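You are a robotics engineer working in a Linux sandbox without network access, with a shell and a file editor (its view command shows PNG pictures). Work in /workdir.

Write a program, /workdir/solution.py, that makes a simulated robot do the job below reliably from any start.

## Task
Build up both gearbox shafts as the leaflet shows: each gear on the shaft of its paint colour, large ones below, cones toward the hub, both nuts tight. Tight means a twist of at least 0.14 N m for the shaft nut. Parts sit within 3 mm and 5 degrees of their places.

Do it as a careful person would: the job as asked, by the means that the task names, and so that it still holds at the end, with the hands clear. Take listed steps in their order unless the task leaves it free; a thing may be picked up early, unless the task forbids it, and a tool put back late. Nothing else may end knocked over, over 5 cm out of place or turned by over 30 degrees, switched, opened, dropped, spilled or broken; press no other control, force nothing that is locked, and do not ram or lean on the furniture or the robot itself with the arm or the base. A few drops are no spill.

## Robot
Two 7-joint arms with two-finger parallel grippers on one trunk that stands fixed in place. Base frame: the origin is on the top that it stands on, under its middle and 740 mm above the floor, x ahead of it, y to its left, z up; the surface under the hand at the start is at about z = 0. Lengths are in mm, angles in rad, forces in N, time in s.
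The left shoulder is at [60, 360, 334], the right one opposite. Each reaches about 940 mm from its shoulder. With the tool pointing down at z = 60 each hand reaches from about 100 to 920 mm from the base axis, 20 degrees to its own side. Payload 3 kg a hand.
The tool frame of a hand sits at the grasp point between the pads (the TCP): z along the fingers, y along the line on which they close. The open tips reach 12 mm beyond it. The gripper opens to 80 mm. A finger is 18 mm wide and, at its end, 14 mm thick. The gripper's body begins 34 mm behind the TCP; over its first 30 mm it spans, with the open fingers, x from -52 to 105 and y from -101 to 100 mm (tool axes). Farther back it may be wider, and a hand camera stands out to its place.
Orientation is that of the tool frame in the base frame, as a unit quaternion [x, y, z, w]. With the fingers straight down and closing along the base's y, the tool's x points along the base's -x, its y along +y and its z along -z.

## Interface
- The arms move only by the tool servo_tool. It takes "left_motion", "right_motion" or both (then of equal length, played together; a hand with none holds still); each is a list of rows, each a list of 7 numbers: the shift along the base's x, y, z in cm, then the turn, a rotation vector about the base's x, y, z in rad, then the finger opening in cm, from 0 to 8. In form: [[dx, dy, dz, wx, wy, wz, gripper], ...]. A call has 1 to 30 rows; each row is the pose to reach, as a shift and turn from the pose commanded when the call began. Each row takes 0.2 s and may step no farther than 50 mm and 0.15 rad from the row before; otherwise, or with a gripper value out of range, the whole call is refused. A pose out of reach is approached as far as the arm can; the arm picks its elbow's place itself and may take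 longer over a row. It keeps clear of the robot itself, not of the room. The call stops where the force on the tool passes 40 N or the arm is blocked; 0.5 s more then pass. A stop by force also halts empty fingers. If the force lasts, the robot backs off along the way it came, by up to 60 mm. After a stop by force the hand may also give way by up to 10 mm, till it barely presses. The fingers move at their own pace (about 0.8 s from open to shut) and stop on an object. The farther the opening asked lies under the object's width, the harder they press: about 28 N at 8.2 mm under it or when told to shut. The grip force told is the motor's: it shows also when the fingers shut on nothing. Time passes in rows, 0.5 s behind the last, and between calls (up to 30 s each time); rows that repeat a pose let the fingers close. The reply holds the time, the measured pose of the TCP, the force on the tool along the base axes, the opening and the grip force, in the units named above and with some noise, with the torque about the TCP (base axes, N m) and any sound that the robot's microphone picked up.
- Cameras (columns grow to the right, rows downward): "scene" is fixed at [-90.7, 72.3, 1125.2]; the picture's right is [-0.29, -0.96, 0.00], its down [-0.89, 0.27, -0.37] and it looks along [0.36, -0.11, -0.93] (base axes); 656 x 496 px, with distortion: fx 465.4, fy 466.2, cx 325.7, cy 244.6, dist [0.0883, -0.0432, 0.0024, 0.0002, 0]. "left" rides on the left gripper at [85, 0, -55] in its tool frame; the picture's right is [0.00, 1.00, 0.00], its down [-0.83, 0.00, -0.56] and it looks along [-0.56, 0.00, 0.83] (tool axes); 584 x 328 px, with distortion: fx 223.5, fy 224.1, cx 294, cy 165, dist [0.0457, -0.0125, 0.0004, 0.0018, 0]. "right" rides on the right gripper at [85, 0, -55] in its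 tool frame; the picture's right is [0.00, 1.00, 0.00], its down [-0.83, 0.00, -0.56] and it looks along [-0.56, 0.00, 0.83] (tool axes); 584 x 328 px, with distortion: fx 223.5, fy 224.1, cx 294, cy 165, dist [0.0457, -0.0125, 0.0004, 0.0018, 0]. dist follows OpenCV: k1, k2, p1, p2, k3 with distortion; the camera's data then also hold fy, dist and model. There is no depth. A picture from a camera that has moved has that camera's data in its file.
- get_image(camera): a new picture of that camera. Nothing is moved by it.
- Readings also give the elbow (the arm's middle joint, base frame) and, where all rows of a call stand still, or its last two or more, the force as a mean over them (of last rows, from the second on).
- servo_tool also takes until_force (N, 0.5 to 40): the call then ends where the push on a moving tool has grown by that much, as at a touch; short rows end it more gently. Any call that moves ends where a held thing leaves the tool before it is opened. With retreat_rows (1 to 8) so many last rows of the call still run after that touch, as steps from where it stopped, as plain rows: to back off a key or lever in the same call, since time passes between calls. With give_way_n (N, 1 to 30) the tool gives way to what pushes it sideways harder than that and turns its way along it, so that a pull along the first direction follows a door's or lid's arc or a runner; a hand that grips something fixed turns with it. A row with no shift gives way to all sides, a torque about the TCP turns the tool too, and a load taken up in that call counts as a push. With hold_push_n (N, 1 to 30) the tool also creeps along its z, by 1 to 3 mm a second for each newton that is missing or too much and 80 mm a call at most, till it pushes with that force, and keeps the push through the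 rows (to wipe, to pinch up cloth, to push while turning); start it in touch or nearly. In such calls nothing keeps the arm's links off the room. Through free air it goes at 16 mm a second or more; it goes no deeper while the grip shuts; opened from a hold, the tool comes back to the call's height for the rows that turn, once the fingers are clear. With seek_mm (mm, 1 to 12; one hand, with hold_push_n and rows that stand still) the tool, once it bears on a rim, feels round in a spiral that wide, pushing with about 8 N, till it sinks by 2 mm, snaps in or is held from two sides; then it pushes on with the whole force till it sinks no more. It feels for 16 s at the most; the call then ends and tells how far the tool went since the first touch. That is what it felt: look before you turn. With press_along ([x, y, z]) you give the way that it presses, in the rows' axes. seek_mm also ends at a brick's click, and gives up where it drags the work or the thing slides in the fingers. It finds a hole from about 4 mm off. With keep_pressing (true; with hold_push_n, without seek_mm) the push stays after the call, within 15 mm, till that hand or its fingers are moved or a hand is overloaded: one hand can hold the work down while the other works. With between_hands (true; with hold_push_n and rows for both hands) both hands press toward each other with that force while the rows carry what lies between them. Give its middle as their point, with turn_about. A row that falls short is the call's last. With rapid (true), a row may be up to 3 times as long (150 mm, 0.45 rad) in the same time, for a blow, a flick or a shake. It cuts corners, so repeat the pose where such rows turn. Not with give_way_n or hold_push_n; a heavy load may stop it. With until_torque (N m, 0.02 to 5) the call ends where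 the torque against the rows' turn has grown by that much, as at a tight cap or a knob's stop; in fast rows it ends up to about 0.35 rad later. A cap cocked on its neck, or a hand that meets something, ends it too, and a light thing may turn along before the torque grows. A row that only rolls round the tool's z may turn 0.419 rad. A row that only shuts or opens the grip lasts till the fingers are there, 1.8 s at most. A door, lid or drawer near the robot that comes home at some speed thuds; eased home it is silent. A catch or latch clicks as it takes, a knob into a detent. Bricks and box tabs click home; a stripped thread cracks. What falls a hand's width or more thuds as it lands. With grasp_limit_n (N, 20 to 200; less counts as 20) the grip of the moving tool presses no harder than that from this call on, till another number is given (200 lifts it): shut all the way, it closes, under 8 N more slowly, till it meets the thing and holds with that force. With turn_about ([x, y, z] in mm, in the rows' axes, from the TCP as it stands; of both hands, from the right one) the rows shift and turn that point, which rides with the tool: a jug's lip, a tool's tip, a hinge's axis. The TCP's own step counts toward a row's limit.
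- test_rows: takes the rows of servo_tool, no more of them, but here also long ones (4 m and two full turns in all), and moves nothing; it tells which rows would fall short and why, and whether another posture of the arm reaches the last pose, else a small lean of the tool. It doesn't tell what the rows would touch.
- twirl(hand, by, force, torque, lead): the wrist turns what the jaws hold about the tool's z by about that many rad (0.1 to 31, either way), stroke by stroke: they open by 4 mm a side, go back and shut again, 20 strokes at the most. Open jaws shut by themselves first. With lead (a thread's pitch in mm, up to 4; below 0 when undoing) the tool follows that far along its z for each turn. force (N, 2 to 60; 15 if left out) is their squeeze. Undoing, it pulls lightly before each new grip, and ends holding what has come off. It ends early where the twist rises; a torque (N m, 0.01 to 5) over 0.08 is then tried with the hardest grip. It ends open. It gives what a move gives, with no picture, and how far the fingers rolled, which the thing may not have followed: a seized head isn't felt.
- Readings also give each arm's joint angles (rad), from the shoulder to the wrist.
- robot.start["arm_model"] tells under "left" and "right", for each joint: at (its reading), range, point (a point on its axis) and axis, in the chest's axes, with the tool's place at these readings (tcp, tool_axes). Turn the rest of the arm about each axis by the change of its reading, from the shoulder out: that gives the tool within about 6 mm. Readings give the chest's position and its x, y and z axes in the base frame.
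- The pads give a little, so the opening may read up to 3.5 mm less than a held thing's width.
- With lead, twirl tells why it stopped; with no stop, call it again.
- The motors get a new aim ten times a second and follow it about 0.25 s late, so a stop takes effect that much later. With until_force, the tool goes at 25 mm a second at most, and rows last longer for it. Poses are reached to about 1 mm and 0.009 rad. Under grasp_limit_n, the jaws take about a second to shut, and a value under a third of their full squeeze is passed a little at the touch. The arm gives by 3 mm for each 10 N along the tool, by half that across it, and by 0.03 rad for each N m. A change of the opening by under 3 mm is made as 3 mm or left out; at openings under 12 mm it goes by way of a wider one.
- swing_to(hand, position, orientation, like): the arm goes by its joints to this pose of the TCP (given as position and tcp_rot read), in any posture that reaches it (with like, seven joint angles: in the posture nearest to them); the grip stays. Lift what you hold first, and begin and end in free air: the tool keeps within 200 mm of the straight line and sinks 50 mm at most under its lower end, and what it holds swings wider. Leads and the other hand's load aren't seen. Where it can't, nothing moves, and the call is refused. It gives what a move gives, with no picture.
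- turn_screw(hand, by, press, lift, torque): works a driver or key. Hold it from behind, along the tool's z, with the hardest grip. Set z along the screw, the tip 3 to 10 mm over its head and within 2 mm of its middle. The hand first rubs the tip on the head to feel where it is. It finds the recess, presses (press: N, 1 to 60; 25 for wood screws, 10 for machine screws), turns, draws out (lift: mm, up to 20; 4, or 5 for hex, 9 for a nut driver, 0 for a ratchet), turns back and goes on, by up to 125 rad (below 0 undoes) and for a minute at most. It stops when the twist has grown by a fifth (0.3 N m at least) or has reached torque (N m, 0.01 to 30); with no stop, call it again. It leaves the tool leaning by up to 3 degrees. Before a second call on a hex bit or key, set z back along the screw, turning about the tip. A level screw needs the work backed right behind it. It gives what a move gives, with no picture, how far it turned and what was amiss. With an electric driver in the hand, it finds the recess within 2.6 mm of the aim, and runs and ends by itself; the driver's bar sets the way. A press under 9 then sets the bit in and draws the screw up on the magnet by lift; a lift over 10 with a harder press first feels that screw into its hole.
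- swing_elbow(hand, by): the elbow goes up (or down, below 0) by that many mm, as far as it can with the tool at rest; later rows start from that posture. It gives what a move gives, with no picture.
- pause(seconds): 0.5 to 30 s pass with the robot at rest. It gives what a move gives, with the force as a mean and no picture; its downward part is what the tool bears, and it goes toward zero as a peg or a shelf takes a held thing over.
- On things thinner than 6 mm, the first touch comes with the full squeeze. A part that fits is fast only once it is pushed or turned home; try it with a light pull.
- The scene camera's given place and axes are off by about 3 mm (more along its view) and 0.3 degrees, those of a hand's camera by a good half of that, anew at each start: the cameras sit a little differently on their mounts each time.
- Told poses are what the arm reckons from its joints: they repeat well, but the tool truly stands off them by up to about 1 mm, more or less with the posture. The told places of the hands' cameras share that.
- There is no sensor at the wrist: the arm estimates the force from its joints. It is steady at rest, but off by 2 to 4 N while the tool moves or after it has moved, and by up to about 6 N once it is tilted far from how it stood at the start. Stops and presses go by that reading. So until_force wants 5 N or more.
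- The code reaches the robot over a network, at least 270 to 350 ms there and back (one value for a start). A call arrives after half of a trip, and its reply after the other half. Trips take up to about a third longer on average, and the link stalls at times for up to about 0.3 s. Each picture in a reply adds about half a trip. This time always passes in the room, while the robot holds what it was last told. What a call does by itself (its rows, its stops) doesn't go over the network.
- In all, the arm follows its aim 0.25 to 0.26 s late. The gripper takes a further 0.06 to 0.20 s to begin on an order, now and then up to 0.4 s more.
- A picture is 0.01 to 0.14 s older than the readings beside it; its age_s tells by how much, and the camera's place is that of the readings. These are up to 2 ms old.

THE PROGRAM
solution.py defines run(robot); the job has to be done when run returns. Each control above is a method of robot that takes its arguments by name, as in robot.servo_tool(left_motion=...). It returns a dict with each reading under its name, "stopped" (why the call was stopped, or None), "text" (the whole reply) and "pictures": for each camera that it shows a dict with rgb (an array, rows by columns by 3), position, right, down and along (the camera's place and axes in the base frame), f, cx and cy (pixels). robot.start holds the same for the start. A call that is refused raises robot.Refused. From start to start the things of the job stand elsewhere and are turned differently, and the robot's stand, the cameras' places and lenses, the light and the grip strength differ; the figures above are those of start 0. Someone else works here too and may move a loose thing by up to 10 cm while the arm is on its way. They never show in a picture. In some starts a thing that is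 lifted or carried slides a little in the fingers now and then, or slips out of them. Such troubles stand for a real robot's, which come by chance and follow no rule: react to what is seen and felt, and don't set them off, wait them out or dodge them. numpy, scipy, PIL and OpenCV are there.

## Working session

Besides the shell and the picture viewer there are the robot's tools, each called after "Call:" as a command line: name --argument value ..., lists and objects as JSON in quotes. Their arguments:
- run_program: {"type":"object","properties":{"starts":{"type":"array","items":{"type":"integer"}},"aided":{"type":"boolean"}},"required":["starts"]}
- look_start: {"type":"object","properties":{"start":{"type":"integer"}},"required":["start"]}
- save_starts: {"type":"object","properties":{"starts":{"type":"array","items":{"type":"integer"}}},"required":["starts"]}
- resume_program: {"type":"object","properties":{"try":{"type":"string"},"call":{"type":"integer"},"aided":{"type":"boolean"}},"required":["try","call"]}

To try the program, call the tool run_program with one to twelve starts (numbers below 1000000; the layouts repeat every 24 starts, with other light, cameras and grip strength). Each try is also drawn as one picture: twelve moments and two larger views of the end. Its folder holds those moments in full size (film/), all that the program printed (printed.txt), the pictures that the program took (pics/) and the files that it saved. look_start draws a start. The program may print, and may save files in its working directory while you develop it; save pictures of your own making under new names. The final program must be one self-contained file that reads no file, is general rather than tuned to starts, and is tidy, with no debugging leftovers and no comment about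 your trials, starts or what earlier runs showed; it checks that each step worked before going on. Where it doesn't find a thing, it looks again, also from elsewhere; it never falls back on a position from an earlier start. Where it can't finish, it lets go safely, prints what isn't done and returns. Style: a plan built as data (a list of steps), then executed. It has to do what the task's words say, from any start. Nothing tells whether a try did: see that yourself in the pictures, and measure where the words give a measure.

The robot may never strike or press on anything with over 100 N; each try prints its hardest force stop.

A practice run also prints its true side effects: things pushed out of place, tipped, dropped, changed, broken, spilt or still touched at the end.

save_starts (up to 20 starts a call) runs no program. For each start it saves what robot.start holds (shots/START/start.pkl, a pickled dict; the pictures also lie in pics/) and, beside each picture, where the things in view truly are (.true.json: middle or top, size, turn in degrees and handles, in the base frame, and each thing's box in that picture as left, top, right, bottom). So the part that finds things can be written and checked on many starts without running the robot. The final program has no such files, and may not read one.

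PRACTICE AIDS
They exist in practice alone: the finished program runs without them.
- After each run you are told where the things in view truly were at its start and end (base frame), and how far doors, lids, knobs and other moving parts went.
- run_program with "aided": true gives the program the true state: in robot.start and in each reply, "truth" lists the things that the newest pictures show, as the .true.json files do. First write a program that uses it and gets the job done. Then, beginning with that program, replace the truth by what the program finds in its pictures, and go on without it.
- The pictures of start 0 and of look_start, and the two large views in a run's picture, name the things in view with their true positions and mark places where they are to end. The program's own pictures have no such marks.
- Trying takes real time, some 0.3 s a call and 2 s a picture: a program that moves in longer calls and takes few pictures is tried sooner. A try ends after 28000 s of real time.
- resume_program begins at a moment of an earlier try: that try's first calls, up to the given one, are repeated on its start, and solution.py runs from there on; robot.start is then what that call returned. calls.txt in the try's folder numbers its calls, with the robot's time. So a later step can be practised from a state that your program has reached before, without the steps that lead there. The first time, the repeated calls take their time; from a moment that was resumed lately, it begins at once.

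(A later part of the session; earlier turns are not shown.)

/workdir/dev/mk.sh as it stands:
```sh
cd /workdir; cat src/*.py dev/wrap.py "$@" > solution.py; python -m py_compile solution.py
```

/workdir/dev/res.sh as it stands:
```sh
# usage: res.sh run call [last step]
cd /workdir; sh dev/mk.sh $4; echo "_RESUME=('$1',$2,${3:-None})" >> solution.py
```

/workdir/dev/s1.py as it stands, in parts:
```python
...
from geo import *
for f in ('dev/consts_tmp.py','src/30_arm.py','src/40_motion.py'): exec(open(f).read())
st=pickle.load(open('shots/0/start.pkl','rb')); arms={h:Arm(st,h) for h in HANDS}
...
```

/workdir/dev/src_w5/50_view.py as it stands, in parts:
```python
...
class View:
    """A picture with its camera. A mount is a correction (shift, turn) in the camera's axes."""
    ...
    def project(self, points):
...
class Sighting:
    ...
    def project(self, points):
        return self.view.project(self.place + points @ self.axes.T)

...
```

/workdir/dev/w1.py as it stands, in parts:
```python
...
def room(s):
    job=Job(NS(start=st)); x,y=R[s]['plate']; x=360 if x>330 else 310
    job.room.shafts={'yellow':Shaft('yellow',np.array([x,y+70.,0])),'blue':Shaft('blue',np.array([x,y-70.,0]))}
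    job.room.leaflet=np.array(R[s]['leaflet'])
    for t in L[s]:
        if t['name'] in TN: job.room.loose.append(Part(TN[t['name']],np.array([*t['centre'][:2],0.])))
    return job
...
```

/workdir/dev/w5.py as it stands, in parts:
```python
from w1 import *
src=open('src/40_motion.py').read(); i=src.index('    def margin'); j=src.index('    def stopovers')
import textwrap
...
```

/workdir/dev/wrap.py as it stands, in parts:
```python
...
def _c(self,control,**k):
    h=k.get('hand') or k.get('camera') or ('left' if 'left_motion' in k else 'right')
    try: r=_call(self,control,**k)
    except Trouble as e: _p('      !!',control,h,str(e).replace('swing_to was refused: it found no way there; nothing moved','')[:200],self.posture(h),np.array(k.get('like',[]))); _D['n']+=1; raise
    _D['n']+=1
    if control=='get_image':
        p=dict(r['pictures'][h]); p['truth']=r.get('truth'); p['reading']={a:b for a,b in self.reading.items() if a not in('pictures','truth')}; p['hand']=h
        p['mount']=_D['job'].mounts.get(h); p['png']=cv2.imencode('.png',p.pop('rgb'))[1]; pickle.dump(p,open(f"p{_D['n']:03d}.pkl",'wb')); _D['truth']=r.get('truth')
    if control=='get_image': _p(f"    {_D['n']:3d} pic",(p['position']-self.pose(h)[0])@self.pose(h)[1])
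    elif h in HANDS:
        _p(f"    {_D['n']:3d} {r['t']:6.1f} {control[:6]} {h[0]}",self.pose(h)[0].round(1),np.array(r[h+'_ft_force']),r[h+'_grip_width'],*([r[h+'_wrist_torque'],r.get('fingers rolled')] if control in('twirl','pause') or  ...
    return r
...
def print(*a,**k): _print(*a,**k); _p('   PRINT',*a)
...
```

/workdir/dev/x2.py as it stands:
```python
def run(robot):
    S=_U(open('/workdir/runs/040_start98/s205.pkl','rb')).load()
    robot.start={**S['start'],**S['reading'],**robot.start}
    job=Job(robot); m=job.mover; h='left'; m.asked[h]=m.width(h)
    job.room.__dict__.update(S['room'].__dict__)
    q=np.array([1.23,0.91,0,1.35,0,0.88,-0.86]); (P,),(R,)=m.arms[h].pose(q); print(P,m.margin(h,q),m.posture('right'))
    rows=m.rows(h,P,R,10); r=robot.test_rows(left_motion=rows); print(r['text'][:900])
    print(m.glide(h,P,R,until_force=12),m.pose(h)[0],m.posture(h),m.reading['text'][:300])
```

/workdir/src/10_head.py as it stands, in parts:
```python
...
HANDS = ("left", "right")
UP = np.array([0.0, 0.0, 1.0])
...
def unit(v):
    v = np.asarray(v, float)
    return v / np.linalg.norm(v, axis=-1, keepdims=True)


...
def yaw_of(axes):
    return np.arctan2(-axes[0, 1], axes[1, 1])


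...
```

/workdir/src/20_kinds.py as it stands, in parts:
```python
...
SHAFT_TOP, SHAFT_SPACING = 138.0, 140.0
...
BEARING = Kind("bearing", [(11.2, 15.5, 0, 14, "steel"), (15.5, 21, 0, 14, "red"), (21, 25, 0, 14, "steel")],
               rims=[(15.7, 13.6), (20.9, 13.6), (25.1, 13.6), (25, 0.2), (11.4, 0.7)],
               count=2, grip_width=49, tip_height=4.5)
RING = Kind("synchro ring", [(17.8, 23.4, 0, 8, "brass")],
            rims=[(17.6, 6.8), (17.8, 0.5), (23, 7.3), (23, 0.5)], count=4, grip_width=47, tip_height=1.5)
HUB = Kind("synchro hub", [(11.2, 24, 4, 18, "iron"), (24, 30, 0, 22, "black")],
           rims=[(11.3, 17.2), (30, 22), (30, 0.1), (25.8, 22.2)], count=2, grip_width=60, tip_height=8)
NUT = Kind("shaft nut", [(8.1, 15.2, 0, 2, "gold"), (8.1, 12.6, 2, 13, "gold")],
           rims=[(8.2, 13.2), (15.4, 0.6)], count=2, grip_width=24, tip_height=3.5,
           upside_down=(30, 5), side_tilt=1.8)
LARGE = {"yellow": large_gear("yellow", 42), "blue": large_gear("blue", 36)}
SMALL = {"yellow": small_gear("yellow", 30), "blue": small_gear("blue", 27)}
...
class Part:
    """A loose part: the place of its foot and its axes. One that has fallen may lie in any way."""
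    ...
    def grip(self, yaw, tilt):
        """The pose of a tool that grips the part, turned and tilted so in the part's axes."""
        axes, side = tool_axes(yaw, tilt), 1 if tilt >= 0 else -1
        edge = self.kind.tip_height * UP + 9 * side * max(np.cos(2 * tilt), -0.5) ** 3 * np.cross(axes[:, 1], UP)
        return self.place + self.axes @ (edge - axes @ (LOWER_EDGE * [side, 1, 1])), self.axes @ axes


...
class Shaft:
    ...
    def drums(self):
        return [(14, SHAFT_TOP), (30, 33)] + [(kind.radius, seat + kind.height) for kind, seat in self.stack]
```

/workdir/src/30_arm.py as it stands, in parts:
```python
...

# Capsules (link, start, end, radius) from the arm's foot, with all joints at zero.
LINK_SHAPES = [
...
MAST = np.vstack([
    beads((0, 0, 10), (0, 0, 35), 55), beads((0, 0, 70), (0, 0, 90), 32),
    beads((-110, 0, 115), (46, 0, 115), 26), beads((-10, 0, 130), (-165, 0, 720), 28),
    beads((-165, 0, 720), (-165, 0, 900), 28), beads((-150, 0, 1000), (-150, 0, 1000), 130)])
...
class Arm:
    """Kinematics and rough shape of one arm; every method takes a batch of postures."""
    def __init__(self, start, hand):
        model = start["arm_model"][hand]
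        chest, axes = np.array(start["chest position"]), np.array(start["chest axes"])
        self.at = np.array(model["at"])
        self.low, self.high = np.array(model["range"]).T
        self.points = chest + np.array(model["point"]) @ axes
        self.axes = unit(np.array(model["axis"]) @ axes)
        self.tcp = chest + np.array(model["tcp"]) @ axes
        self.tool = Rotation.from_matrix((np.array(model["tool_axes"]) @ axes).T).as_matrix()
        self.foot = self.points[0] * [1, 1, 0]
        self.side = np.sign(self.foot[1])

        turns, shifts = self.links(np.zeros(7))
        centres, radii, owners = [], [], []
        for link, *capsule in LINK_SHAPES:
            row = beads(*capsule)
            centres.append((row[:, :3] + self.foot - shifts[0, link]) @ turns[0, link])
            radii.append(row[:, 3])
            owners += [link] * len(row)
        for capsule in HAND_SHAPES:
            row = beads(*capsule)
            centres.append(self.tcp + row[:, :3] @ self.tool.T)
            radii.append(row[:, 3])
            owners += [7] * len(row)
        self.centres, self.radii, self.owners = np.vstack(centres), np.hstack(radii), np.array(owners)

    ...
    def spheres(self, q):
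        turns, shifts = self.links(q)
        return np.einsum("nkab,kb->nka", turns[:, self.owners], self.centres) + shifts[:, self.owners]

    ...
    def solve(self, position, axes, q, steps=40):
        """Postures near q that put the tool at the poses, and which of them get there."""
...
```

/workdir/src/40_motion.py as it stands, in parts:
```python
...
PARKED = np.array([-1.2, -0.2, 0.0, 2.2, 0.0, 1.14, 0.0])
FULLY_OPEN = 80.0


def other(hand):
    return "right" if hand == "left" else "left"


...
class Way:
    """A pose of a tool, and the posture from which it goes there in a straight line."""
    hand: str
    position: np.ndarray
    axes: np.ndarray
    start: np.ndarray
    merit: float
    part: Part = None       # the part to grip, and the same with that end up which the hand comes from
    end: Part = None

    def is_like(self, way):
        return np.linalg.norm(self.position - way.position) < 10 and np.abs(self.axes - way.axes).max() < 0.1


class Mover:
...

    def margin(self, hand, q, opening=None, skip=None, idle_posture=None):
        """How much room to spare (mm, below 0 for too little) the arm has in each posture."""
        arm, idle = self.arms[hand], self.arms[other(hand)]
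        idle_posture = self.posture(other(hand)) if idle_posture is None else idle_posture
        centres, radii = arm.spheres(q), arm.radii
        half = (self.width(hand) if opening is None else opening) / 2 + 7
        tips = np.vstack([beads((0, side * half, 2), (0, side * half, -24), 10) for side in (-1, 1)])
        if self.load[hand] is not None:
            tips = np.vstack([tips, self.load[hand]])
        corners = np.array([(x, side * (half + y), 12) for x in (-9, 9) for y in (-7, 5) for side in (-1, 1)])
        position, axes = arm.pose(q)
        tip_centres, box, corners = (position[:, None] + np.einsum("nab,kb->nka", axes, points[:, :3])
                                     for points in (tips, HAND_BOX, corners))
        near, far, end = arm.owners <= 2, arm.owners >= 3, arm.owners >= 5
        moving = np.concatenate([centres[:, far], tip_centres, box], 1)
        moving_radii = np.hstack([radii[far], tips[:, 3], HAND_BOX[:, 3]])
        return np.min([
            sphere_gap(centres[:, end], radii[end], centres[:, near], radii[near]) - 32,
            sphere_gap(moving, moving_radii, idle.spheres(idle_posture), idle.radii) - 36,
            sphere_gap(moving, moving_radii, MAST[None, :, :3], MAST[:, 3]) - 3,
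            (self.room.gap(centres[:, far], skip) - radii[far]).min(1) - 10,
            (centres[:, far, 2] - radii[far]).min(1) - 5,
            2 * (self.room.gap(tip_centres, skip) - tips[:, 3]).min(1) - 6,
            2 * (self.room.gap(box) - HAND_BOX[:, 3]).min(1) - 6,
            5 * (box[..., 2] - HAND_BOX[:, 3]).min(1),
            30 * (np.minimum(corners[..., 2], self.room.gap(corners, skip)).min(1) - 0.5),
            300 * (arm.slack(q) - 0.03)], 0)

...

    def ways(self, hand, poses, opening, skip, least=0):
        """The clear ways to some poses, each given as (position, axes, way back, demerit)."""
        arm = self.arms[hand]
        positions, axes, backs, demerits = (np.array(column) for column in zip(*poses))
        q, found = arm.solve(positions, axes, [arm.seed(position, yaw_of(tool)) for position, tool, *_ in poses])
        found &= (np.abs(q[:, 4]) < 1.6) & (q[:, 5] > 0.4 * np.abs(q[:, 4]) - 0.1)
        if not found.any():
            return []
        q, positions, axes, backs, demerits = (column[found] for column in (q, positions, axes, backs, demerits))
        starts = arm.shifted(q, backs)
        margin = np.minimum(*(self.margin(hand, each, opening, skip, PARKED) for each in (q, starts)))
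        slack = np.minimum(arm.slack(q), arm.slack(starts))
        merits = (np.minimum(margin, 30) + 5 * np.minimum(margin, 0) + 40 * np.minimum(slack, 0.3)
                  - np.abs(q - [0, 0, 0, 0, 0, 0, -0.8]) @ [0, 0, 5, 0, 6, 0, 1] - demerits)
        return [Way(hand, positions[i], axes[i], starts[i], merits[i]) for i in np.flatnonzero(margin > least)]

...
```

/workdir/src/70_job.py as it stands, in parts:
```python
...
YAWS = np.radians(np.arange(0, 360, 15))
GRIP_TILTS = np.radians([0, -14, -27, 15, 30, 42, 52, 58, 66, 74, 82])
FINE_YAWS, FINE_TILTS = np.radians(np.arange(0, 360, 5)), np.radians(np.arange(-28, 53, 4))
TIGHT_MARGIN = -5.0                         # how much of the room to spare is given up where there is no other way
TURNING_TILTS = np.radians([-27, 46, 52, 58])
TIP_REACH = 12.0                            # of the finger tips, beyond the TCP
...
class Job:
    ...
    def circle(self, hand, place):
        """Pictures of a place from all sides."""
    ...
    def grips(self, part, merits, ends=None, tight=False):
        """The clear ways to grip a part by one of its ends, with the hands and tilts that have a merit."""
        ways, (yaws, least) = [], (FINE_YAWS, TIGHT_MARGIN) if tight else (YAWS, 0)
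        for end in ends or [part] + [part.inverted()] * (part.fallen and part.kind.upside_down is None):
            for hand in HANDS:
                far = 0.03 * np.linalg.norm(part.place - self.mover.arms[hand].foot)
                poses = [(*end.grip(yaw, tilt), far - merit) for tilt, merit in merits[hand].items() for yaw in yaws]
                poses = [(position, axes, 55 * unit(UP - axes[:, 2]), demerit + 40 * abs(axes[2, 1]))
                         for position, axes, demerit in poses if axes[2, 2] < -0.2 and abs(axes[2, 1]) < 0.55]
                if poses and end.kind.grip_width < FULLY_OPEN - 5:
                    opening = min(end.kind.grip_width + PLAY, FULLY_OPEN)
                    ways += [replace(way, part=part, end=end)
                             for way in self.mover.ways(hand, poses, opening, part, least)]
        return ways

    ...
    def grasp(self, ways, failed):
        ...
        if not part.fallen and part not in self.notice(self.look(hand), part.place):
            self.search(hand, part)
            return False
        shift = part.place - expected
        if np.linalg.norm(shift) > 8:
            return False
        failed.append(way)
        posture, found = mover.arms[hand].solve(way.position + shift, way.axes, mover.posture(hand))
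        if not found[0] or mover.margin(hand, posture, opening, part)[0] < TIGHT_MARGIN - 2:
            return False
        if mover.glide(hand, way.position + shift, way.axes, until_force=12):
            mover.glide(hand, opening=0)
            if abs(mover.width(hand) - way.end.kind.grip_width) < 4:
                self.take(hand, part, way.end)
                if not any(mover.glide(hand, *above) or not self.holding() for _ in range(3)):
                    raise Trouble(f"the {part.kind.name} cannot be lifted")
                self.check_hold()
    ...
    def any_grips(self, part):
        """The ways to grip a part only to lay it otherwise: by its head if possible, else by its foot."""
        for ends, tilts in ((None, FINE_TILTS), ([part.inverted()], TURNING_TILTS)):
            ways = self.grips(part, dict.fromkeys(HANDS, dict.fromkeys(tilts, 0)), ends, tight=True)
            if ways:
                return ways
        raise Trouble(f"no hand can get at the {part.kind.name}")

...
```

Call:
resume_program --try "040_start98" --call 206 --aided true

```text
start 98: the program crashed; ended at 434 s after 0 calls; force stops 0; side effects: none; picture: runs/041_start98/film.png
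truly, at the start (base frame, mm): ball bearing middle [288.0, 110.0, 7.0], turned 113.0 degrees; large yellow marked gear middle [474.0, 184.0, 14.0], turned 81.0 degrees; brass synchro ring middle [107.0, 177.0, 4.0], turned 26.0 degrees; synchro hub middle [495.0, 51.0, 11.0], turned 92.0 degrees; brass synchro ring middle [174.0, 272.0, 4.0], turned -149.0 degrees; small yellow marked gear middle [498.0, -157.0, 14.0], turned 26.0 degrees; ball bearing middle [217.0, -191.0, 7.0], turned 18.0 degrees; large blue marked gear middle [189.0, -353.0, 14.0], turned 121.0 degrees; brass synchro ring middle [188.0, -32.0, 4.0], turned 53.0 degrees; synchro hub middle [304.0, -339.0, 11.0], turned -159.0 degrees; brass synchro ring middle [174.0, -499.0, 4.0], turned 105.0 degrees; small blue marked gear middle [612.0, 221.0, 14.0], turned -93.0 degrees; shaft nut middle [336.0, 383.0, 7.0], turned 37.0 degrees; shaft nut middle [430.0, -276.0, 7.0], turned -70.0 degrees; leaflet middle [696.0, -101.0, 133.0], turned -89.0 degrees
truly, at the end (base frame, mm): brass synchro ring middle [360.0, -159.0, 77.0], turned -71.0 degrees; small yellow marked gear middle [498.0, -157.0, 14.0], turned 26.0 degrees; large blue marked gear middle [360.0, -160.0, 68.0], turned 123.0 degrees; small blue marked gear middle [612.0, 221.0, 14.0], turned -93.0 degrees; shaft nut middle [336.0, 383.0, 7.0], turned 37.0 degrees; leaflet middle [696.0, -101.0, 133.0], turned -89.0 degrees
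Traceback (most recent call last):
  File "solution.py", line 1564, in run
    q=np.array([1.23,0.91,0,1.35,0,0.88,-0.86]); (P,),(R,)=m.arms[h].pose(q); print(P,m.margin(h,q),m.posture('right'))
                                                                                      ~~~~~~~~^^^^^
  File "solution.py", line 437, in margin
    return np.min([
           ~~~~~~^^
ValueError: setting an array element with a sequence. The requested array has an inhomogeneous shape after 1 dimensions. The detected shape was (10,) + inhomogeneous part.
```

```bash
cd /workdir && sed -i 's/m.margin(h,q),/m.margin(h,q[None]),/' dev/x2.py && sh dev/mk.sh dev/x2.py
```

```text
(no output)
```

Call:
resume_program --try "040_start98" --call 206 --aided true

```text
start 98: the program ran to its end; ended at 441 s after 2 calls; force stops 0; side effects: none; picture: runs/042_start98/film.png
truly, at the start (base frame, mm): ball bearing middle [288.0, 110.0, 7.0], turned 113.0 degrees; large yellow marked gear middle [474.0, 184.0, 14.0], turned 81.0 degrees; brass synchro ring middle [107.0, 177.0, 4.0], turned 26.0 degrees; synchro hub middle [495.0, 51.0, 11.0], turned 92.0 degrees; brass synchro ring middle [174.0, 272.0, 4.0], turned -149.0 degrees; small yellow marked gear middle [498.0, -157.0, 14.0], turned 26.0 degrees; ball bearing middle [217.0, -191.0, 7.0], turned 18.0 degrees; large blue marked gear middle [189.0, -353.0, 14.0], turned 121.0 degrees; brass synchro ring middle [188.0, -32.0, 4.0], turned 53.0 degrees; synchro hub middle [304.0, -339.0, 11.0], turned -159.0 degrees; brass synchro ring middle [174.0, -499.0, 4.0], turned 105.0 degrees; small blue marked gear middle [612.0, 221.0, 14.0], turned -93.0 degrees; shaft nut middle [336.0, 383.0,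 7.0], turned 37.0 degrees; shaft nut middle [430.0, -276.0, 7.0], turned -70.0 degrees; leaflet middle [696.0, -101.0, 133.0], turned -89.0 degrees
truly, at the end (base frame, mm): large yellow marked gear middle [360.0, -20.0, 68.0], turned 106.0 degrees; brass synchro ring middle [360.0, -159.0, 77.0], turned -71.0 degrees; synchro hub middle [360.0, -20.0, 88.0], turned 162.0 degrees; brass synchro ring middle [174.0, 272.0, 4.0], turned -149.0 degrees; small yellow marked gear middle [498.0, -157.0, 14.0], turned 26.0 degrees; ball bearing middle [360.0, -160.0, 47.0], turned 67.0 degrees; large blue marked gear middle [360.0, -160.0, 68.0], turned 123.0 degrees; synchro hub middle [304.0, -339.0, 11.0], turned -159.0 degrees; brass synchro ring middle [174.0, -499.0, 4.0], turned 105.0 degrees; small blue marked gear middle [612.0, 221.0, 14.0], turned -93.0 degrees; shaft nut middle [430.0, -276.0, 7.0], turned -70.0 degrees; leaflet middle [696.0, -101.0, 133.0], turned -89.0 degrees
[ 306.47 -334.89   75.48] [34.52] [-1.2  -0.2   0.    2.2   0.    1.14 -0.  ]
every row is in reach
True [ 307.9 -335.    76.3] [ 0.94  0.96  0.4   1.33 -0.41  0.93 -0.67] t: 440.9
left_position: [307.9, -335.0, 76.3]
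left_tcp_rot: [0.867, 0.499, 0.0, -0.001]
left_ft_force: [-0.9, 1.6, 0.6]
left_wrist_torque: [-0.27, -0.04, 0.07]
left_grip_width: 75.9
left_finger_force: 0.0
left_joint angles: [0.935, 0.963, 0.403, 1.328, -0.412, 0.934, -0.665]
left_elbow: [214.1, 96.9
```

```bash
cd /workdir && ls runs/042_start98/film | head -20; cat runs/03[2-9]*/log.txt runs/040*/log.txt 2>/dev/null | grep '!!' | grep -v "1.23  0\.\(91\|84\)" | cut -c1-200 | sort | uniq | head -40
```

```text
00_431s.png
01_431s.png
02_431s.png
03_431s.png
04_431s.png
05_431s.png
06_441s.png
07_441s.png
08_441s.png
09_441s.png
10_441s.png
11_441s.png
      !! swing_to left  [ 1.16  0.77  0.05  1.63 -0.06  0.75 -1.38] [ 1.16  0.6   0.06  1.63 -0.05  0.91 -1.38]
      !! swing_to left  [ 1.18  0.61  0.06  1.78 -0.06  0.75 -1.09] [ 1.16  0.81  0.08  1.48 -0.19  0.77 -0.34]
      !! swing_to left  [ 1.18  0.61  0.06  1.78 -0.06  0.75 -1.09] [ 1.19  0.75  0.06  1.42 -0.05  0.98 -1.1 ]
      !! swing_to left  [ 1.24  0.61 -0.    1.78  0.01  0.75 -0.87] [ 1.24  0.75 -0.    1.41  0.    0.98 -0.87]
      !! swing_to left  [ 1.27  0.61 -0.04  1.78  0.04  0.75 -0.62] [ 1.23  0.76 -0.    1.35  0.    1.04 -1.12]
      !! swing_to left  [-0.12  0.02  0.4   1.16  0.15  1.42  0.12] [ 1.22  0.94 -0.01  1.26 -0.02  1.19 -0.08]
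      !! swing_to left  [0.62 0.62 0.23 1.4  0.21 1.11 0.01] [ 1.22  0.94 -0.01  1.26 -0.02  1.19 -0.08]
      !! swing_to left  [0.62 0.62 0.23 1.4  0.21 1.11 0.01] [1.19 0.94 0.01 1.27 0.03 1.19 0.13]
      !! swing_to left  [0.93 0.83 0.01 1.21 0.14 1.34 0.29] [ 1.21  0.69  0.    1.64 -0.    0.8  -1.41]
      !! swing_to left  [0.93 0.83 0.01 1.21 0.14 1.34 0.29] [1.19 0.94 0.01 1.27 0.03 1.19 0.13]
      !! swing_to right  [ 1.01  0.98  0.1   1.    0.21  1.26 -1.38] [ 1.14  0.92  0.13  1.35  0.43  0.89 -1.76]
      !! swing_to right  [ 1.02  1.03  0.1   1.    0.22  1.21 -1.4 ] [ 1.14  0.92  0.13  1.35  0.43  0.89 -1.76]
      !! swing_to right  [ 1.02  1.03  0.1   1.    0.22  1.21 -1.4 ] [ 1.17  1.04  0.09  1.08  0.35  1.2  -2.08]
      !! swing_to right  [ 2.26  0.51 -0.99  2.62 -0.12  0.24  1.71] [ 1.45 -0.22 -0.37  2.7   0.5   0.56  0.07]
      !! swing_to right  [ 2.26  0.51 -0.99  2.62 -0.12  0.24  1.71] [ 1.5  -0.15 -0.36  2.64  0.95  0.74 -1.55]
      !! swing_to right  [ 2.26  0.51 -0.99  2.62 -0.12  0.24  1.71] [ 1.65  0.01 -0.48  2.31  0.74  0.59 -0.67]
      !! swing_to right  [ 2.26  0.51 -0.99  2.62 -0.12  0.24  1.71] [ 1.97 -0.19 -0.68  2.75  0.23  0.02  0.16]
      !! swing_to right  [0.93 0.87 0.28 1.34 0.79 1.12 1.13] [ 1.17  1.04  0.09  1.08  0.35  1.2  -2.08]
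      !! swing_to right  [0.93 0.87 0.28 1.34 0.79 1.12 1.13] [1.11 0.93 0.16 1.34 0.51 0.91 1.31]
      !! swing_to right  [0.94 0.94 0.27 1.32 0.8  1.09 1.09] [1.11 0.93 0.16 1.34 0.51 0.91 1.31]
      !! swing_to right  [0.94 0.94 0.27 1.32 0.8  1.09 1.09] [1.14 1.09 0.11 1.01 0.41 1.28 1.03]
      !! swing_to right  [0.95 1.02 0.27 1.28 0.8  1.07 1.06] [1.14 1.09 0.11 1.01 0.41 1.28 1.03]
```

```bash
cd /workdir && cat > dev/w8.py <<'E'
from L import *
import re
st=pickle.load(open('/workdir/shots/0/start.pkl','rb')); A={h:Arm(st,h) for h in HANDS}
ref=[];acc=[]
for f in glob.glob('/workdir/runs/0[34]*/log.txt'):
    for l in open(f):
        B=re.findall(r'\[([^\]]*)\]',l)
        if '!! swing_to' in l and len(B)==2:
            h=l.split()[2]; a,b=(np.array(x.split(),float) for x in B)
            if len(a)==7: acc.append((h,a)); ref.append((h,a,b))
        elif l.startswith('   way') and B and len(B[0].split())==7:
            q=np.array(B[0].split(),float)
            if len(B)>1: q=q+np.array(B[1].split(),float)
            acc.append((l.split()[2],q))
acc.append(('left',np.array([0.935,0.963,0.403,1.328,-0.412,0.934,-0.665])))
def feat(h,q):
    a=A[h]; c=a.spheres(q)[0]; k=(a.owners>=2)&(a.owners<=6); c,r=c[k],a.radii[k]
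    g=np.linalg.norm(c[:,None]-MAST[:,:3],axis=-1)-r[:,None]-MAST[:,3]
    d=np.hypot(c[:,0],c[:,1])-r; i=d.argmin()
    return round(g.min()),round(d[i]),c[i].round(),a.owners[k][i]
print('acc'); seen=set()
for f,h,q in sorted([(feat(h,q),h,q) for h,q in acc if q[1]>0.5],key=lambda x:x[0][1]):
    if tuple(q[:4].round(1)) not in seen and len(seen)<14: seen.add(tuple(q[:4].round(1))); print(h,q,*f)
print('ref'); seen=set()
for f,h,q in sorted([(feat(h,q),h,q) for h,a,q in ref if q[1]>0.5],key=lambda x:-x[0][1]):
    if tuple(q[:4].round(1)) not in seen and len(seen)<24: seen.add(tuple(q[:4].round(1))); print(h,q,*f)
E
python dev/w8.py
```

```text
acc
right [ 2.25  0.51 -0.98  2.61 -0.13  0.24  1.72] 50 30 [ 51. -72. 506.] 4
right [ 2.26  0.51 -0.99  2.62 -0.12  0.24  1.71] 50 31 [ 50. -73. 506.] 4
left [ 1.25  0.69  0.    1.77 -0.    0.67 -0.58] 135 73 [ 94.  92. 525.] 4
left [ 1.21  0.77  0.    1.63 -0.    0.74 -1.41] 140 78 [110.  80. 503.] 4
left [ 1.2   0.81 -0.    1.53  0.    0.79 -0.9 ] 140 79 [115.  74. 492.] 4
left [ 1.27  0.61 -0.04  1.78  0.04  0.75 -0.62] 141 80 [ 88. 106. 545.] 4
left [ 1.24  0.61 -0.    1.78  0.01  0.75 -0.87] 145 83 [ 92. 107. 546.] 4
left [ 1.19  0.53  0.14  2.16  0.22  0.25 -0.75] 139 86 [111.  93. 547.] 4
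left [ 1.17  0.59  0.14  2.06  0.23  0.28 -0.77] 153 88 [122.  81. 535.] 4
left [ 1.24  0.54  0.    2.06  0.    0.53 -0.86] 151 88 [117.  88. 545.] 4
left [ 1.18  0.61  0.06  1.78 -0.06  0.75 -1.09] 155 92 [101. 110. 548.] 4
left [ 1.2   0.51  0.04  1.78 -0.02  0.86 -0.84] 160 95 [121.  93. 567.] 4
left [ 1.16  0.61  0.    1.89  0.    0.64 -3.29] 164 99 [112. 111. 546.] 4
right [ 1.07  0.64  0.33  2.03  0.52  0.25 -1.36] 144 100 [ 108. -115.  551.] 3
ref
left [ 1.16  0.6   0.06  1.63 -0.05  0.91 -1.38] 160 97 [105. 113. 550.] 4
right [1.11 0.93 0.16 1.34 0.51 0.91 1.31] 148 91 [134. -66. 465.] 3
right [1.14 1.09 0.11 1.01 0.41 1.28 1.03] 133 87 [136. -48. 413.] 3
right [ 1.14  0.92  0.13  1.35  0.43  0.89 -1.76] 142 85 [127. -64. 466.] 3
left [ 1.16  0.81  0.08  1.48 -0.19  0.77 -0.34] 146 84 [119.  77. 495.] 4
left [ 1.21  0.69  0.    1.64 -0.    0.8  -1.41] 145 82 [105.  93. 525.] 4
left [ 1.19  0.75  0.06  1.42 -0.05  0.98 -1.1 ] 142 80 [109.  85. 511.] 4
left [1.19 0.94 0.01 1.27 0.03 1.19 0.13] 134 79 [124.  58. 454.] 4
right [ 1.17  1.04  0.09  1.08  0.35  1.2  -2.08] 128 79 [127. -50. 427.] 3
left [ 1.23  0.76 -0.    1.35  0.    1.04 -1.12] 135 73 [104.  81. 506.] 4
left [ 1.23  0.91 -0.    1.35  0.    0.88 -0.86] 125 68 [111.  59. 463.] 4
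```

View /workdir/runs/042_start98/film/11_441s.png

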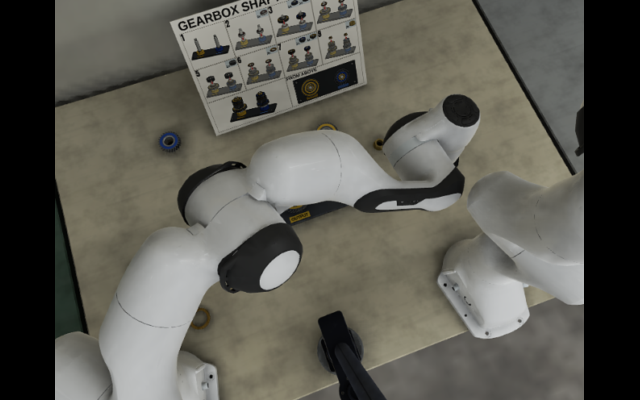

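```bash
cd /workdir && python - <<'E'
s=open('dev/w8.py').read()
a=s.index('def feat'); 
s=s[:a]+'''def feat(h,q):
    a=A[h]; b=A[other(h)]; c=a.spheres(q)[0]; k=(a.owners>=3); c,r=c[k],a.radii[k]; o=b.spheres(PARKED)[0]
    g=np.linalg.norm(c[:,None]-o,axis=-1)-r[:,None]-b.radii; i,j=np.unravel_index(g.argmin(),g.shape)
    return round(g.min()),a.owners[k][i],c[i].round(),b.owners[j],o[j].round()
print('acc'); seen=set()
for f,h,q in sorted([(feat(h,q),h,q) for h,q in acc if q[0]>0.8],key=lambda x:x[0][0]):
    if tuple(q[:4].round(1)) not in seen and len(seen)<16: seen.add(tuple(q[:4].round(1))); print(h,q,*f)
print('ref'); seen=set()
for f,h,q in sorted([(feat(h,q),h,q) for h,a,q in ref if q[1]>0.5],key=lambda x:-x[0][0]):
    if tuple(q[:4].round(1)) not in seen and len(seen)<24: seen.add(tuple(q[:4].round(1))); print(h,q,*f)
'''
open('dev/w8.py','w').write(s)
E
python dev/w8.py
```

```text
acc
right [ 1.07  0.64  0.33  2.03  0.52  0.25 -1.36] 49 5 [108. 182. 279.] 1 [103. 343. 286.]
right [ 1.17  0.38 -0.    1.82 -0.    0.94  0.  ] 52 7 [244. 258. 319.] 1 [125. 335. 334.]
right [ 1.43  0.21 -0.    2.28 -0.    0.65 -2.8 ] 54 7 [167. 247. 221.] 1 [103. 343. 286.]
right [ 1.19  0.69 -0.    1.78  0.    0.67 -3.  ] 56 5 [201. 196. 276.] 1 [125. 335. 334.]
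right [ 1.49  0.44  0.    2.25 -0.    0.44 -0.87] 57 6 [103. 177. 310.] 1 [125. 335. 334.]
right [0.93 0.87 0.28 1.34 0.79 1.12 1.13] 58 7 [243. 354. 270.] 1 [125. 335. 334.]
right [ 1.33  0.5  -0.    2.15  0.    0.49 -0.77] 59 6 [195. 190. 306.] 1 [125. 335. 334.]
left [ 1.24  0.61 -0.    1.78  0.01  0.75 -0.87] 62 6 [ 275. -263.  319.] 2 [ 125. -335.  334.]
right [ 1.44  0.42 -0.    2.27 -0.    0.44 -0.92] 63 6 [129. 169. 314.] 1 [125. 335. 334.]
left [ 1.2   0.51  0.04  1.78 -0.02  0.86 -0.84] 64 7 [ 219. -228.  294.] 2 [ 125. -335.  334.]
left [ 1.18  0.61  0.06  1.78 -0.06  0.75 -1.09] 64 6 [ 277. -263.  319.] 2 [ 125. -335.  334.]
right [ 1.43  0.09  0.    2.24 -0.    0.81  0.  ] 64 6 [135. 169. 361.] 1 [125. 335. 334.]
left [ 1.27  0.61 -0.04  1.78  0.04  0.75 -0.62] 66 6 [ 278. -262.  319.] 2 [ 125. -335.  334.]
right [ 1.17  0.48 -0.    1.86 -0.    0.81  1.4 ] 67 5 [205. 178. 368.] 1 [125. 335. 334.]
right [ 1.17  0.45 -0.    1.87 -0.    0.8   0.26] 68 7 [253. 273. 265.] 1 [125. 335. 334.]
left [ 1.29  0.49  0.    2.14 -0.    0.5  -1.06] 71 6 [ 218. -187.  314.] 2 [ 125. -335.  334.]
ref
left [1.19 0.94 0.01 1.27 0.03 1.19 0.13] 88 6 [ 302. -256.  291.] 2 [ 125. -335.  334.]
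left [ 1.21  0.69  0.    1.64 -0.    0.8  -1.41] 81 6 [ 303. -284.  319.] 2 [ 125. -335.  334.]
left [ 1.16  0.6   0.06  1.63 -0.05  0.91 -1.38] 80 6 [ 302. -285.  339.] 2 [ 125. -335.  334.]
left [ 1.23  0.91 -0.    1.35  0.    0.88 -0.86] 70 6 [ 277. -252.  282.] 2 [ 125. -335.  334.]
left [ 1.16  0.81  0.08  1.48 -0.19  0.77 -0.34] 66 6 [ 293. -314.  343.] 2 [ 125. -335.  334.]
left [ 1.19  0.75  0.06  1.42 -0.05  0.98 -1.1 ] 65 6 [ 272. -243.  361.] 2 [ 125. -335.  334.]
left [ 1.23  0.76 -0.    1.35  0.    1.04 -1.12] 64 7 [ 260. -289.  294.] 2 [ 125. -335.  334.]
right [1.14 1.09 0.11 1.01 0.41 1.28 1.03] 20 5 [256. 323. 319.] 1 [125. 335. 334.]
right [1.11 0.93 0.16 1.34 0.51 0.91 1.31] 7 5 [235. 294. 314.] 1 [125. 335. 334.]
right [ 1.17  1.04  0.09  1.08  0.35  1.2  -2.08] -1 5 [235. 320. 322.] 1 [125. 335. 334.]
right [ 1.14  0.92  0.13  1.35  0.43  0.89 -1.76] -3 5 [223. 293. 310.] 1 [125. 335. 334.]
```

```bash
cd /workdir && cat > dev/w9.py <<'E'
from L import *
ims=[]
for s in (0,5):
    st=pickle.load(open(f'/workdir/shots/{s}/start.pkl','rb')); v=View(st['pictures']['scene']); k=1.3
    im=cv2.resize(v.rgb.astype(np.uint8)[:,:,::-1].copy(),None,fx=k,fy=k)
    for h in HANDS:
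        a=Arm(st,h); c=a.spheres(np.array(st[h+'_joint angles']))[0]
        for p,r,o in zip(c,a.radii,a.owners):
            if o in (1,2,5,6,3,4):
                u=v.project(p)*k; d=(p-v.centre)@v.axes[:,2]
                cv2.circle(im,tuple(u.astype(int).tolist()),int(r/d*465*k),{1:(255,0,0),2:(255,255,0),3:(0,255,255),4:(255,0,255),5:(0,0,255),6:(0,255,0)}[o],1)
    ims.append(im)
cv2.imwrite('/workdir/dev/o.png',np.hstack(ims))
E
python dev/w9.py
```

```text
(no output)
```

View /workdir/dev/o.png

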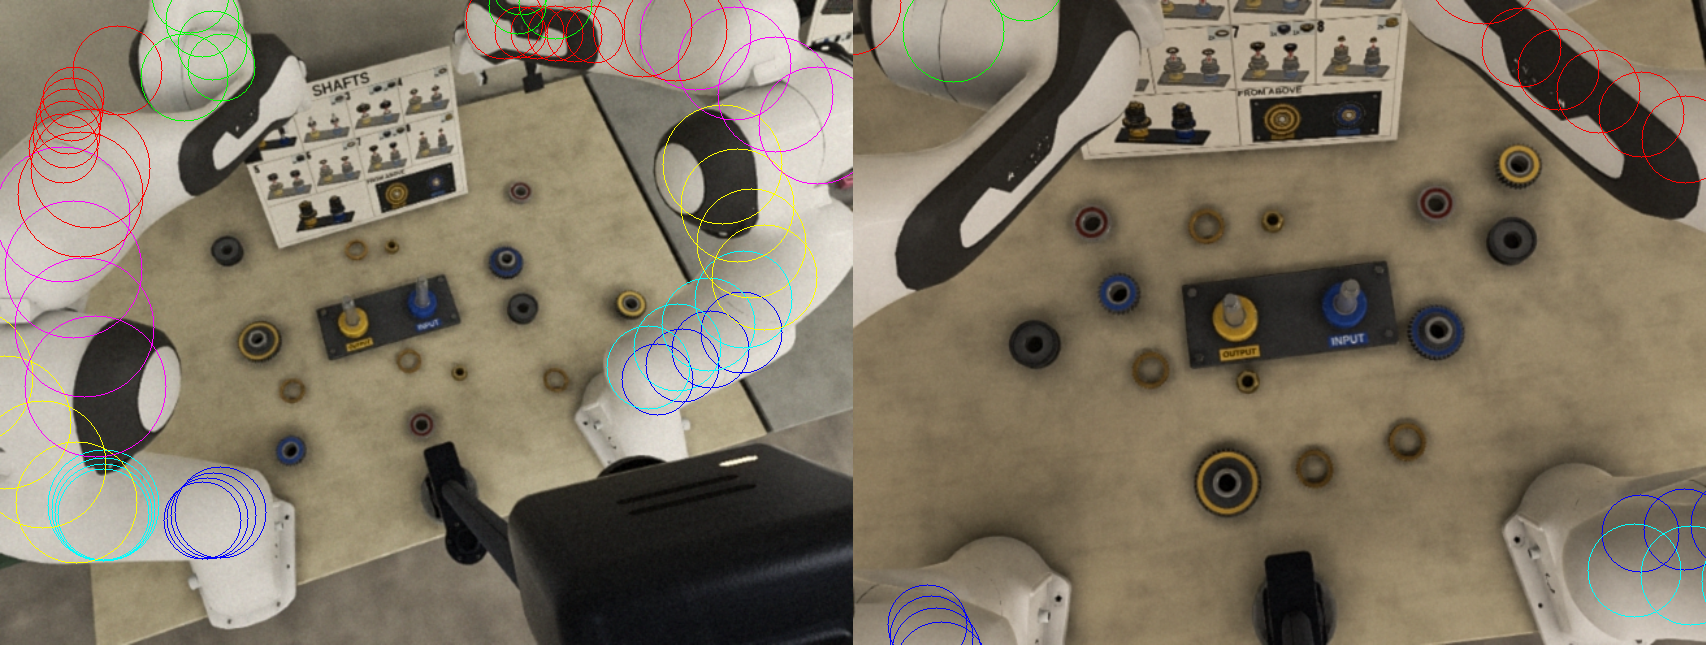

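```bash
cd /workdir && python - <<'E'
def sub(f,a,b):
    s=open(f).read(); assert s.count(a)==1,(f,a,s.count(a)); open(f,'w').write(s.replace(a,b))
sub('src/30_arm.py',"centres.append((row[:, :3] + self.foot - shifts[0, link]) @ turns[0, link])","centres.append((row[:, :3] * [1, -self.side, 1] + self.foot - shifts[0, link]) @ turns[0, link])")
sub('src/30_arm.py',"# Capsules (link, start, end, radius) from the arm's foot, with all joints at zero.","# Capsules (link, start, end, radius) from the right arm's foot, with all joints at zero; the left is its mirror image.")
E
python dev/w8.py; cd dev; python w7.py | head -13
```

```text
acc
left [ 0.94  0.96  0.4   1.33 -0.41  0.93 -0.67] 20 5 [ 221. -259.  284.] 2 [ 125. -335.  334.]
left [ 1.2   0.81 -0.    1.53  0.    0.79 -0.9 ] 24 5 [ 213. -245.  284.] 2 [ 125. -335.  334.]
left [ 1.24  0.61 -0.    1.78  0.01  0.75 -0.87] 26 5 [ 174. -206.  322.] 2 [ 125. -335.  334.]
left [ 1.27  0.61 -0.04  1.78  0.04  0.75 -0.62] 26 5 [ 176. -207.  322.] 2 [ 125. -335.  334.]
left [ 1.21  0.77  0.    1.63 -0.    0.74 -1.41] 31 5 [ 200. -228.  276.] 2 [ 125. -335.  334.]
left [ 1.18  0.61  0.06  1.78 -0.06  0.75 -1.09] 33 5 [ 178. -201.  321.] 2 [ 125. -335.  334.]
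left [ 1.25  0.69  0.    1.77 -0.    0.67 -0.58] 35 5 [ 168. -206.  279.] 2 [ 125. -335.  334.]
left [ 1.2   0.51  0.04  1.78 -0.02  0.86 -0.84] 37 5 [ 176. -202.  379.] 2 [ 125. -335.  334.]
left [ 1.08  0.72  0.1   1.53 -0.08  0.92 -0.21] 40 5 [ 240. -235.  342.] 2 [ 125. -335.  334.]
right [ 1.07  0.63  0.33  2.03  0.52  0.25 -1.36] 49 5 [108. 182. 284.] 2 [125. 334. 334.]
right [ 1.17  0.38 -0.    1.82 -0.    0.94  0.  ] 52 7 [244. 258. 319.] 2 [125. 334. 334.]
right [ 1.49  0.44  0.    2.25 -0.    0.44 -0.87] 57 6 [103. 177. 310.] 2 [125. 334. 334.]
right [0.93 0.87 0.28 1.34 0.79 1.12 1.13] 58 7 [243. 354. 270.] 2 [125. 334. 334.]
right [ 1.33  0.5  -0.    2.15  0.    0.49 -0.77] 59 6 [195. 190. 306.] 2 [125. 334. 334.]
right [ 1.43  0.21 -0.    2.28 -0.    0.65  0.  ] 63 6 [135. 168. 331.] 2 [125. 334. 334.]
right [ 1.44  0.42 -0.    2.27 -0.    0.44 -0.92] 63 6 [129. 169. 314.] 2 [125. 334. 334.]
ref
left [ 1.16  0.6   0.06  1.63 -0.05  0.91 -1.38] 28 5 [ 202. -226.  378.] 2 [ 125. -335.  334.]
right [1.14 1.09 0.11 1.01 0.41 1.28 1.03] 20 5 [256. 323. 319.] 2 [125. 334. 334.]
left [ 1.21  0.69  0.    1.64 -0.    0.8  -1.41] 19 5 [ 201. -229.  320.] 2 [ 125. -335.  334.]
left [1.19 0.94 0.01 1.27 0.03 1.19 0.13] 12 5 [ 232. -285.  293.] 2 [ 125. -335.  334.]
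left [ 1.16  0.81  0.08  1.48 -0.19  0.77 -0.34] 11 5 [ 203. -248.  296.] 2 [ 125. -335.  334.]
right [1.11 0.93 0.16 1.34 0.51 0.91 1.31] 7 5 [235. 294. 314.] 2 [125. 334. 334.]
left [ 1.23  0.91 -0.    1.35  0.    0.88 -0.86] -1 5 [ 205. -277.  282.] 2 [ 125. -335.  334.]
right [ 1.17  1.04  0.09  1.08  0.35  1.2  -2.08] -1 5 [235. 320. 322.] 2 [125. 334. 334.]
right [ 1.14  0.92  0.13  1.35  0.43  0.89 -1.76] -3 5 [223. 293. 310.] 2 [125. 334. 334.]
left [ 1.23  0.76 -0.    1.35  0.    1.04 -1.12] -4 5 [ 205. -278.  380.] 2 [ 125. -335.  334.]
left [ 1.19  0.75  0.06  1.42 -0.05  0.98 -1.1 ] -7 5 [ 200. -266.  361.] 2 [ 125. -335.  334.]
self idle mast room floor tips box boxz corner slack
2 left 40 320 [ -6. 358. 159.  -7.  32.  77.  18.  86.  30.   2.] [ 0.65  0.24  0.01  3.   -0.04  0.61  0.01]
2 left 40 315 [ -6. 354. 152.  -8.  32.  75.  28.  86.  30.   2.] [ 0.65  0.24  0.03  3.   -0.13  0.61  0.03]
2 left 52 265 [ -2. 274.  68.  -8.  23.  67.  82.  13.  30.  25.] [ 0.82  0.36  0.21  2.9  -0.74  0.87  0.16]
2 left 48 265 [ -5. 282.  81.  -9.  26.  67.  81.  38.  30.   9.] [ 0.77  0.32  0.21  2.94 -0.79  0.8   0.17]
2 left 44 265 [ -9. 293.  95.  -9.  29.  67.  81.  62.  30.  -7.] [ 0.72  0.28  0.22  2.98 -0.85  0.73  0.18]
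2 left 52 260 [-10. 276.  58.  -2.  23.  68.  82.  13.  30.  20.] [ 0.83  0.36  0.23  2.91 -0.81  0.87  0.18]
2 right -24 125 [159.  -4. 119.  -1.   9.  79. 128. 375.  30. 221.] [ 1.1   0.78  0.32  1.95  0.51  0.19 -1.38]
2 right -24 120 [157.  -5. 112.  -0.   9.  76. 128. 375.  30. 205.] [ 1.09  0.78  0.33  1.96  0.48  0.14 -1.26]
2 right -24 130 [161.  -3. 127.  -6.   9.  82. 128. 375.  30. 238.] [ 1.1   0.78  0.31  1.93  0.54  0.25 -1.48]
2 right -24 115 [155.  -6. 104.  -4.   9.  73. 128. 375.  30. 190.] [ 1.09  0.79  0.33  1.98  0.42  0.09 -1.12]
2 right -28 125 [157.   0. 116.  -6.   2.  78. 132. 385.  30. 207.] [ 1.    0.81  0.43  1.96  0.59  0.14 -1.5 ]
2 right -20 135 [164.  -6. 133.  -4.  15.  87. 124. 364.  30. 263.] [ 1.17  0.77  0.23  1.9   0.44  0.33 -1.44]
```

```bash
cd /workdir && cat > dev/ed.py <<'E'
def sub(f,a,b):
    f='/workdir/src/'+f; s=open(f).read(); assert s.count(a)==1,(f,a,s.count(a)); open(f,'w').write(s.replace(a,b))
E
python - <<'E'
import sys; sys.path.insert(0,'dev')
from ed import sub
f='40_motion.py'
sub(f,'def margin(self, hand, q, opening=None, skip=None, idle_posture=None):','def margin(self, hand, q, opening=None, skip=None, idle_posture=None, clearance=CLEARANCE):')
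sub(f,'- radii[far]).min(1) - 10,','- radii[far]).min(1) - clearance,')
sub(f,'def ways(self, hand, poses, opening, skip, least=0):','def ways(self, hand, poses, opening, skip, clearance=CLEARANCE):')
sub(f,'self.margin(hand, each, opening, skip, PARKED) for','self.margin(hand, each, opening, skip, PARKED, clearance) for')
sub(f,'np.minimum(margin, 30) + 5 * np.minimum(margin, 0) + 40','np.minimum(margin, 30) + 4 * np.minimum(margin, 5) + 40')
sub(f,'[Way(hand, positions[i], axes[i], starts[i], merits[i]) for i in np.flatnonzero(margin > least)]','[Way(hand, positions[i], axes[i], starts[i], merits[i], clearance) for i in np.flatnonzero(margin > 0)]')
sub(f,'    merit: float\n','    merit: float\n    clearance: float\n')
sub(f,'FULLY_OPEN = 80.0\n','FULLY_OPEN = 80.0\nCLEARANCE, LEAST_CLEARANCE = 10.0, 2.0      # between an arm and the things on the bench\n')
f='70_job.py'
sub(f,'(FINE_YAWS, TIGHT_MARGIN) if tight else (YAWS, 0)','(FINE_YAWS, LEAST_CLEARANCE) if tight else (YAWS, CLEARANCE)')
sub(f,'ways, (yaws, least) =','ways, (yaws, clearance) =')
sub(f,'opening, part, least)]','opening, part, clearance)]')
sub(f,"TIGHT_MARGIN = -5.0                         # how much of the room to spare is given up where there is no other way\n",'')
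sub(f,'mover.margin(hand, posture, opening, part)[0] < TIGHT_MARGIN - 2:','mover.margin(hand, posture, opening, part, None, way.clearance)[0] < -3:')
sub(f,'np.radians(np.arange(0, 360, 5)), np.radians(np.arange(-28, 53, 4))','np.radians(np.arange(0, 360, 4)), np.radians(np.arange(-28, 53, 4))')
sub('20_kinds.py','return [(14, SHAFT_TOP), (30, 33)] + [(kind.radius, seat + kind.height) for kind, seat in self.stack]','''bare = [(10, SHAFT_TOP), (13, 120), (30, 33)]
        return bare + [(kind.radius, seat + kind.height) for kind, seat in self.stack]''')
E
cat > dev/w7.py <<'E'
from w1 import *
job=room('19'); job.room.shafts['yellow'].place[:2]=310,230; job.room.shafts['blue'].place[:2]=310,90
part=Part(RING,np.array([167.,278,0])); job.room.loose=[p for p in job.room.loose if p.kind in (NUT,*SMALL.values())]+[part]
for sh,c in zip(job.room.shafts.values(),LARGE): sh.stack=[(BEARING,40),(LARGE[c],54),(RING,73),(HUB,77),(RING,99)]
t=time.process_time(); W=job.any_grips(part); print(time.process_time()-t)
for w in sorted(W,key=lambda w:-w.merit)[:12]: print(w.hand,round(w.merit),round(np.degrees(yaw_of(w.axes))),round(np.degrees(np.arccos(-w.axes[2,2]))),w.start)
E
cd dev; python w7.py
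```

```text
1.917586268
right -12 128 28 [ 0.97  0.66  0.42  2.03  0.62  0.24 -1.54]
```

```bash
cd /workdir && sed -i "s/np.array(k.get('like',\[\]))); _D\['n'\]+=1; raise/np.array(k.get('like',[]))); raise/" dev/wrap.py && grep -c '!!' runs/040_start91/log.txt; grep "##" runs/040_start91/log.txt | tail -3; wc -l runs/040_start91/calls.txt
```

```text
0
## put a synchro ring on the yellow shaft call 258 48
## seat that synchro ring call 272 50
## put a synchro ring on the blue shaft call 277 50
322 runs/040_start91/calls.txt
```

```bash
cd /workdir && sh dev/res.sh 040_start91 277
```

```text
(no output)
```

Call:
resume_program --try "040_start91" --call 277 --aided true

```text
start 91: the program ran to its end; ended at 593 s after 2 calls; force stops 0; side effects: none; picture: runs/043_start91/film.png
truly, at the start (base frame, mm): ball bearing middle [132.0, 168.0, 7.0], turned 147.0 degrees; large yellow marked gear middle [335.0, 600.0, 14.0], turned -158.0 degrees; brass synchro ring middle [167.0, 278.0, 4.0], turned -117.0 degrees; small yellow marked gear middle [258.0, -73.0, 14.0], turned -149.0 degrees; ball bearing middle [407.0, 60.0, 7.0], turned 114.0 degrees; large blue marked gear middle [408.0, -33.0, 14.0], turned -16.0 degrees; brass synchro ring middle [119.0, -134.0, 4.0], turned -1.0 degrees; synchro hub middle [156.0, -31.0, 11.0], turned -23.0 degrees; brass synchro ring middle [349.0, -137.0, 4.0], turned -84.0 degrees; shaft nut middle [415.0, 185.0, 7.0], turned -149.0 degrees; shaft nut middle [420.0, 323.0, 7.0], turned 175.0 degrees; leaflet middle [585.0, 160.0, 133.0], turned -92.0 degrees
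truly, at the end (base frame, mm): large yellow marked gear middle [310.0, 230.0, 68.0], turned 130.0 degrees; brass synchro ring middle [309.0, 230.0, 99.0], turned 25.0 degrees; synchro hub middle [310.0, 90.0, 88.0], turned 122.0 degrees; brass synchro ring middle [167.0, 278.0, 4.0], turned -117.0 degrees; small yellow marked gear middle [258.0, -73.0, 14.0], turned -149.0 degrees; ball bearing middle [310.0, 230.0, 47.0], turned 157.0 degrees; large blue marked gear middle [310.0, 90.0, 68.0], turned 31.0 degrees; synchro hub middle [310.0, 230.0, 88.0], turned -165.0 degrees; small blue marked gear middle [256.0, 438.0, 14.0], turned 32.0 degrees; shaft nut middle [415.0, 185.0, 7.0], turned -149.0 degrees; shaft nut middle [420.0, 323.0, 7.0], turned 175.0 degrees
Stopped: no hand can get at the synchro ring. Not done:
- put a synchro ring on the blue shaft
- seat that synchro ring
- put a small yellow gear on the yellow shaft
- seat that small yellow gear
- put a small blue gear on the blue shaft
- seat that small blue gear
- put a shaft nut on the yellow shaft
- tighten that shaft nut
- put a shaft nut on the blue shaft
- tighten that shaft nut
```

```bash
cd /workdir && cat > dev/w7.py <<'E'
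from w1 import *
job=room('19'); job.room.shafts['yellow'].place[:2]=310,230; job.room.shafts['blue'].place[:2]=310,90
part=Part(RING,np.array([167.,278,0])); job.room.loose=[p for p in job.room.loose if p.kind in (NUT,*SMALL.values())]+[part]
for sh,c in zip(job.room.shafts.values(),LARGE): sh.stack=[(BEARING,40),(LARGE[c],54),(RING,73),(HUB,77),(RING,99)]
m=job.mover
for name,off,opening in (('wall',20.6,22),('finger',47,80)):
  out=[]
  for hand in HANDS:
    P=[]
    for tilt in GRIP_TILTS[:7]:
      for y in YAWS:
        p,a=part.grip(y,tilt)
        for s in (-1,1): P.append((p+s*off*a[:,1],a,55*unit(UP-a[:,2]),0))
    for w in m.ways(hand,P,opening,part):
        q,_=m.arms[hand].solve(w.position,w.axes,w.start)
        out.append((min(m.margin(hand,x,opening,part,PARKED)[0] for x in (q,w.start[None])),hand,round(np.degrees(yaw_of(w.axes))),round(np.degrees(np.arccos(min(1,-w.axes[2,2])))),w.position))
  print(name,len(out))
  for o in sorted(out,key=lambda o:-o[0])[:6]: print(o)
E
cd dev; python w7.py
```

```text
wall 0
finger 4
(np.float64(2.371175078104386), 'right', 135, 27, array([133.24, 245.29,  16.28]))
(np.float64(1.8303961954471362), 'left', -60, 52, array([128.19, 251.22,  15.98]))
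(np.float64(1.440005725668101), 'right', -15, 30, array([154.19, 232.77,  16.39]))
(np.float64(1.4124994022850217), 'right', 0, 15, array([167.26, 231.  ,  15.42]))
```

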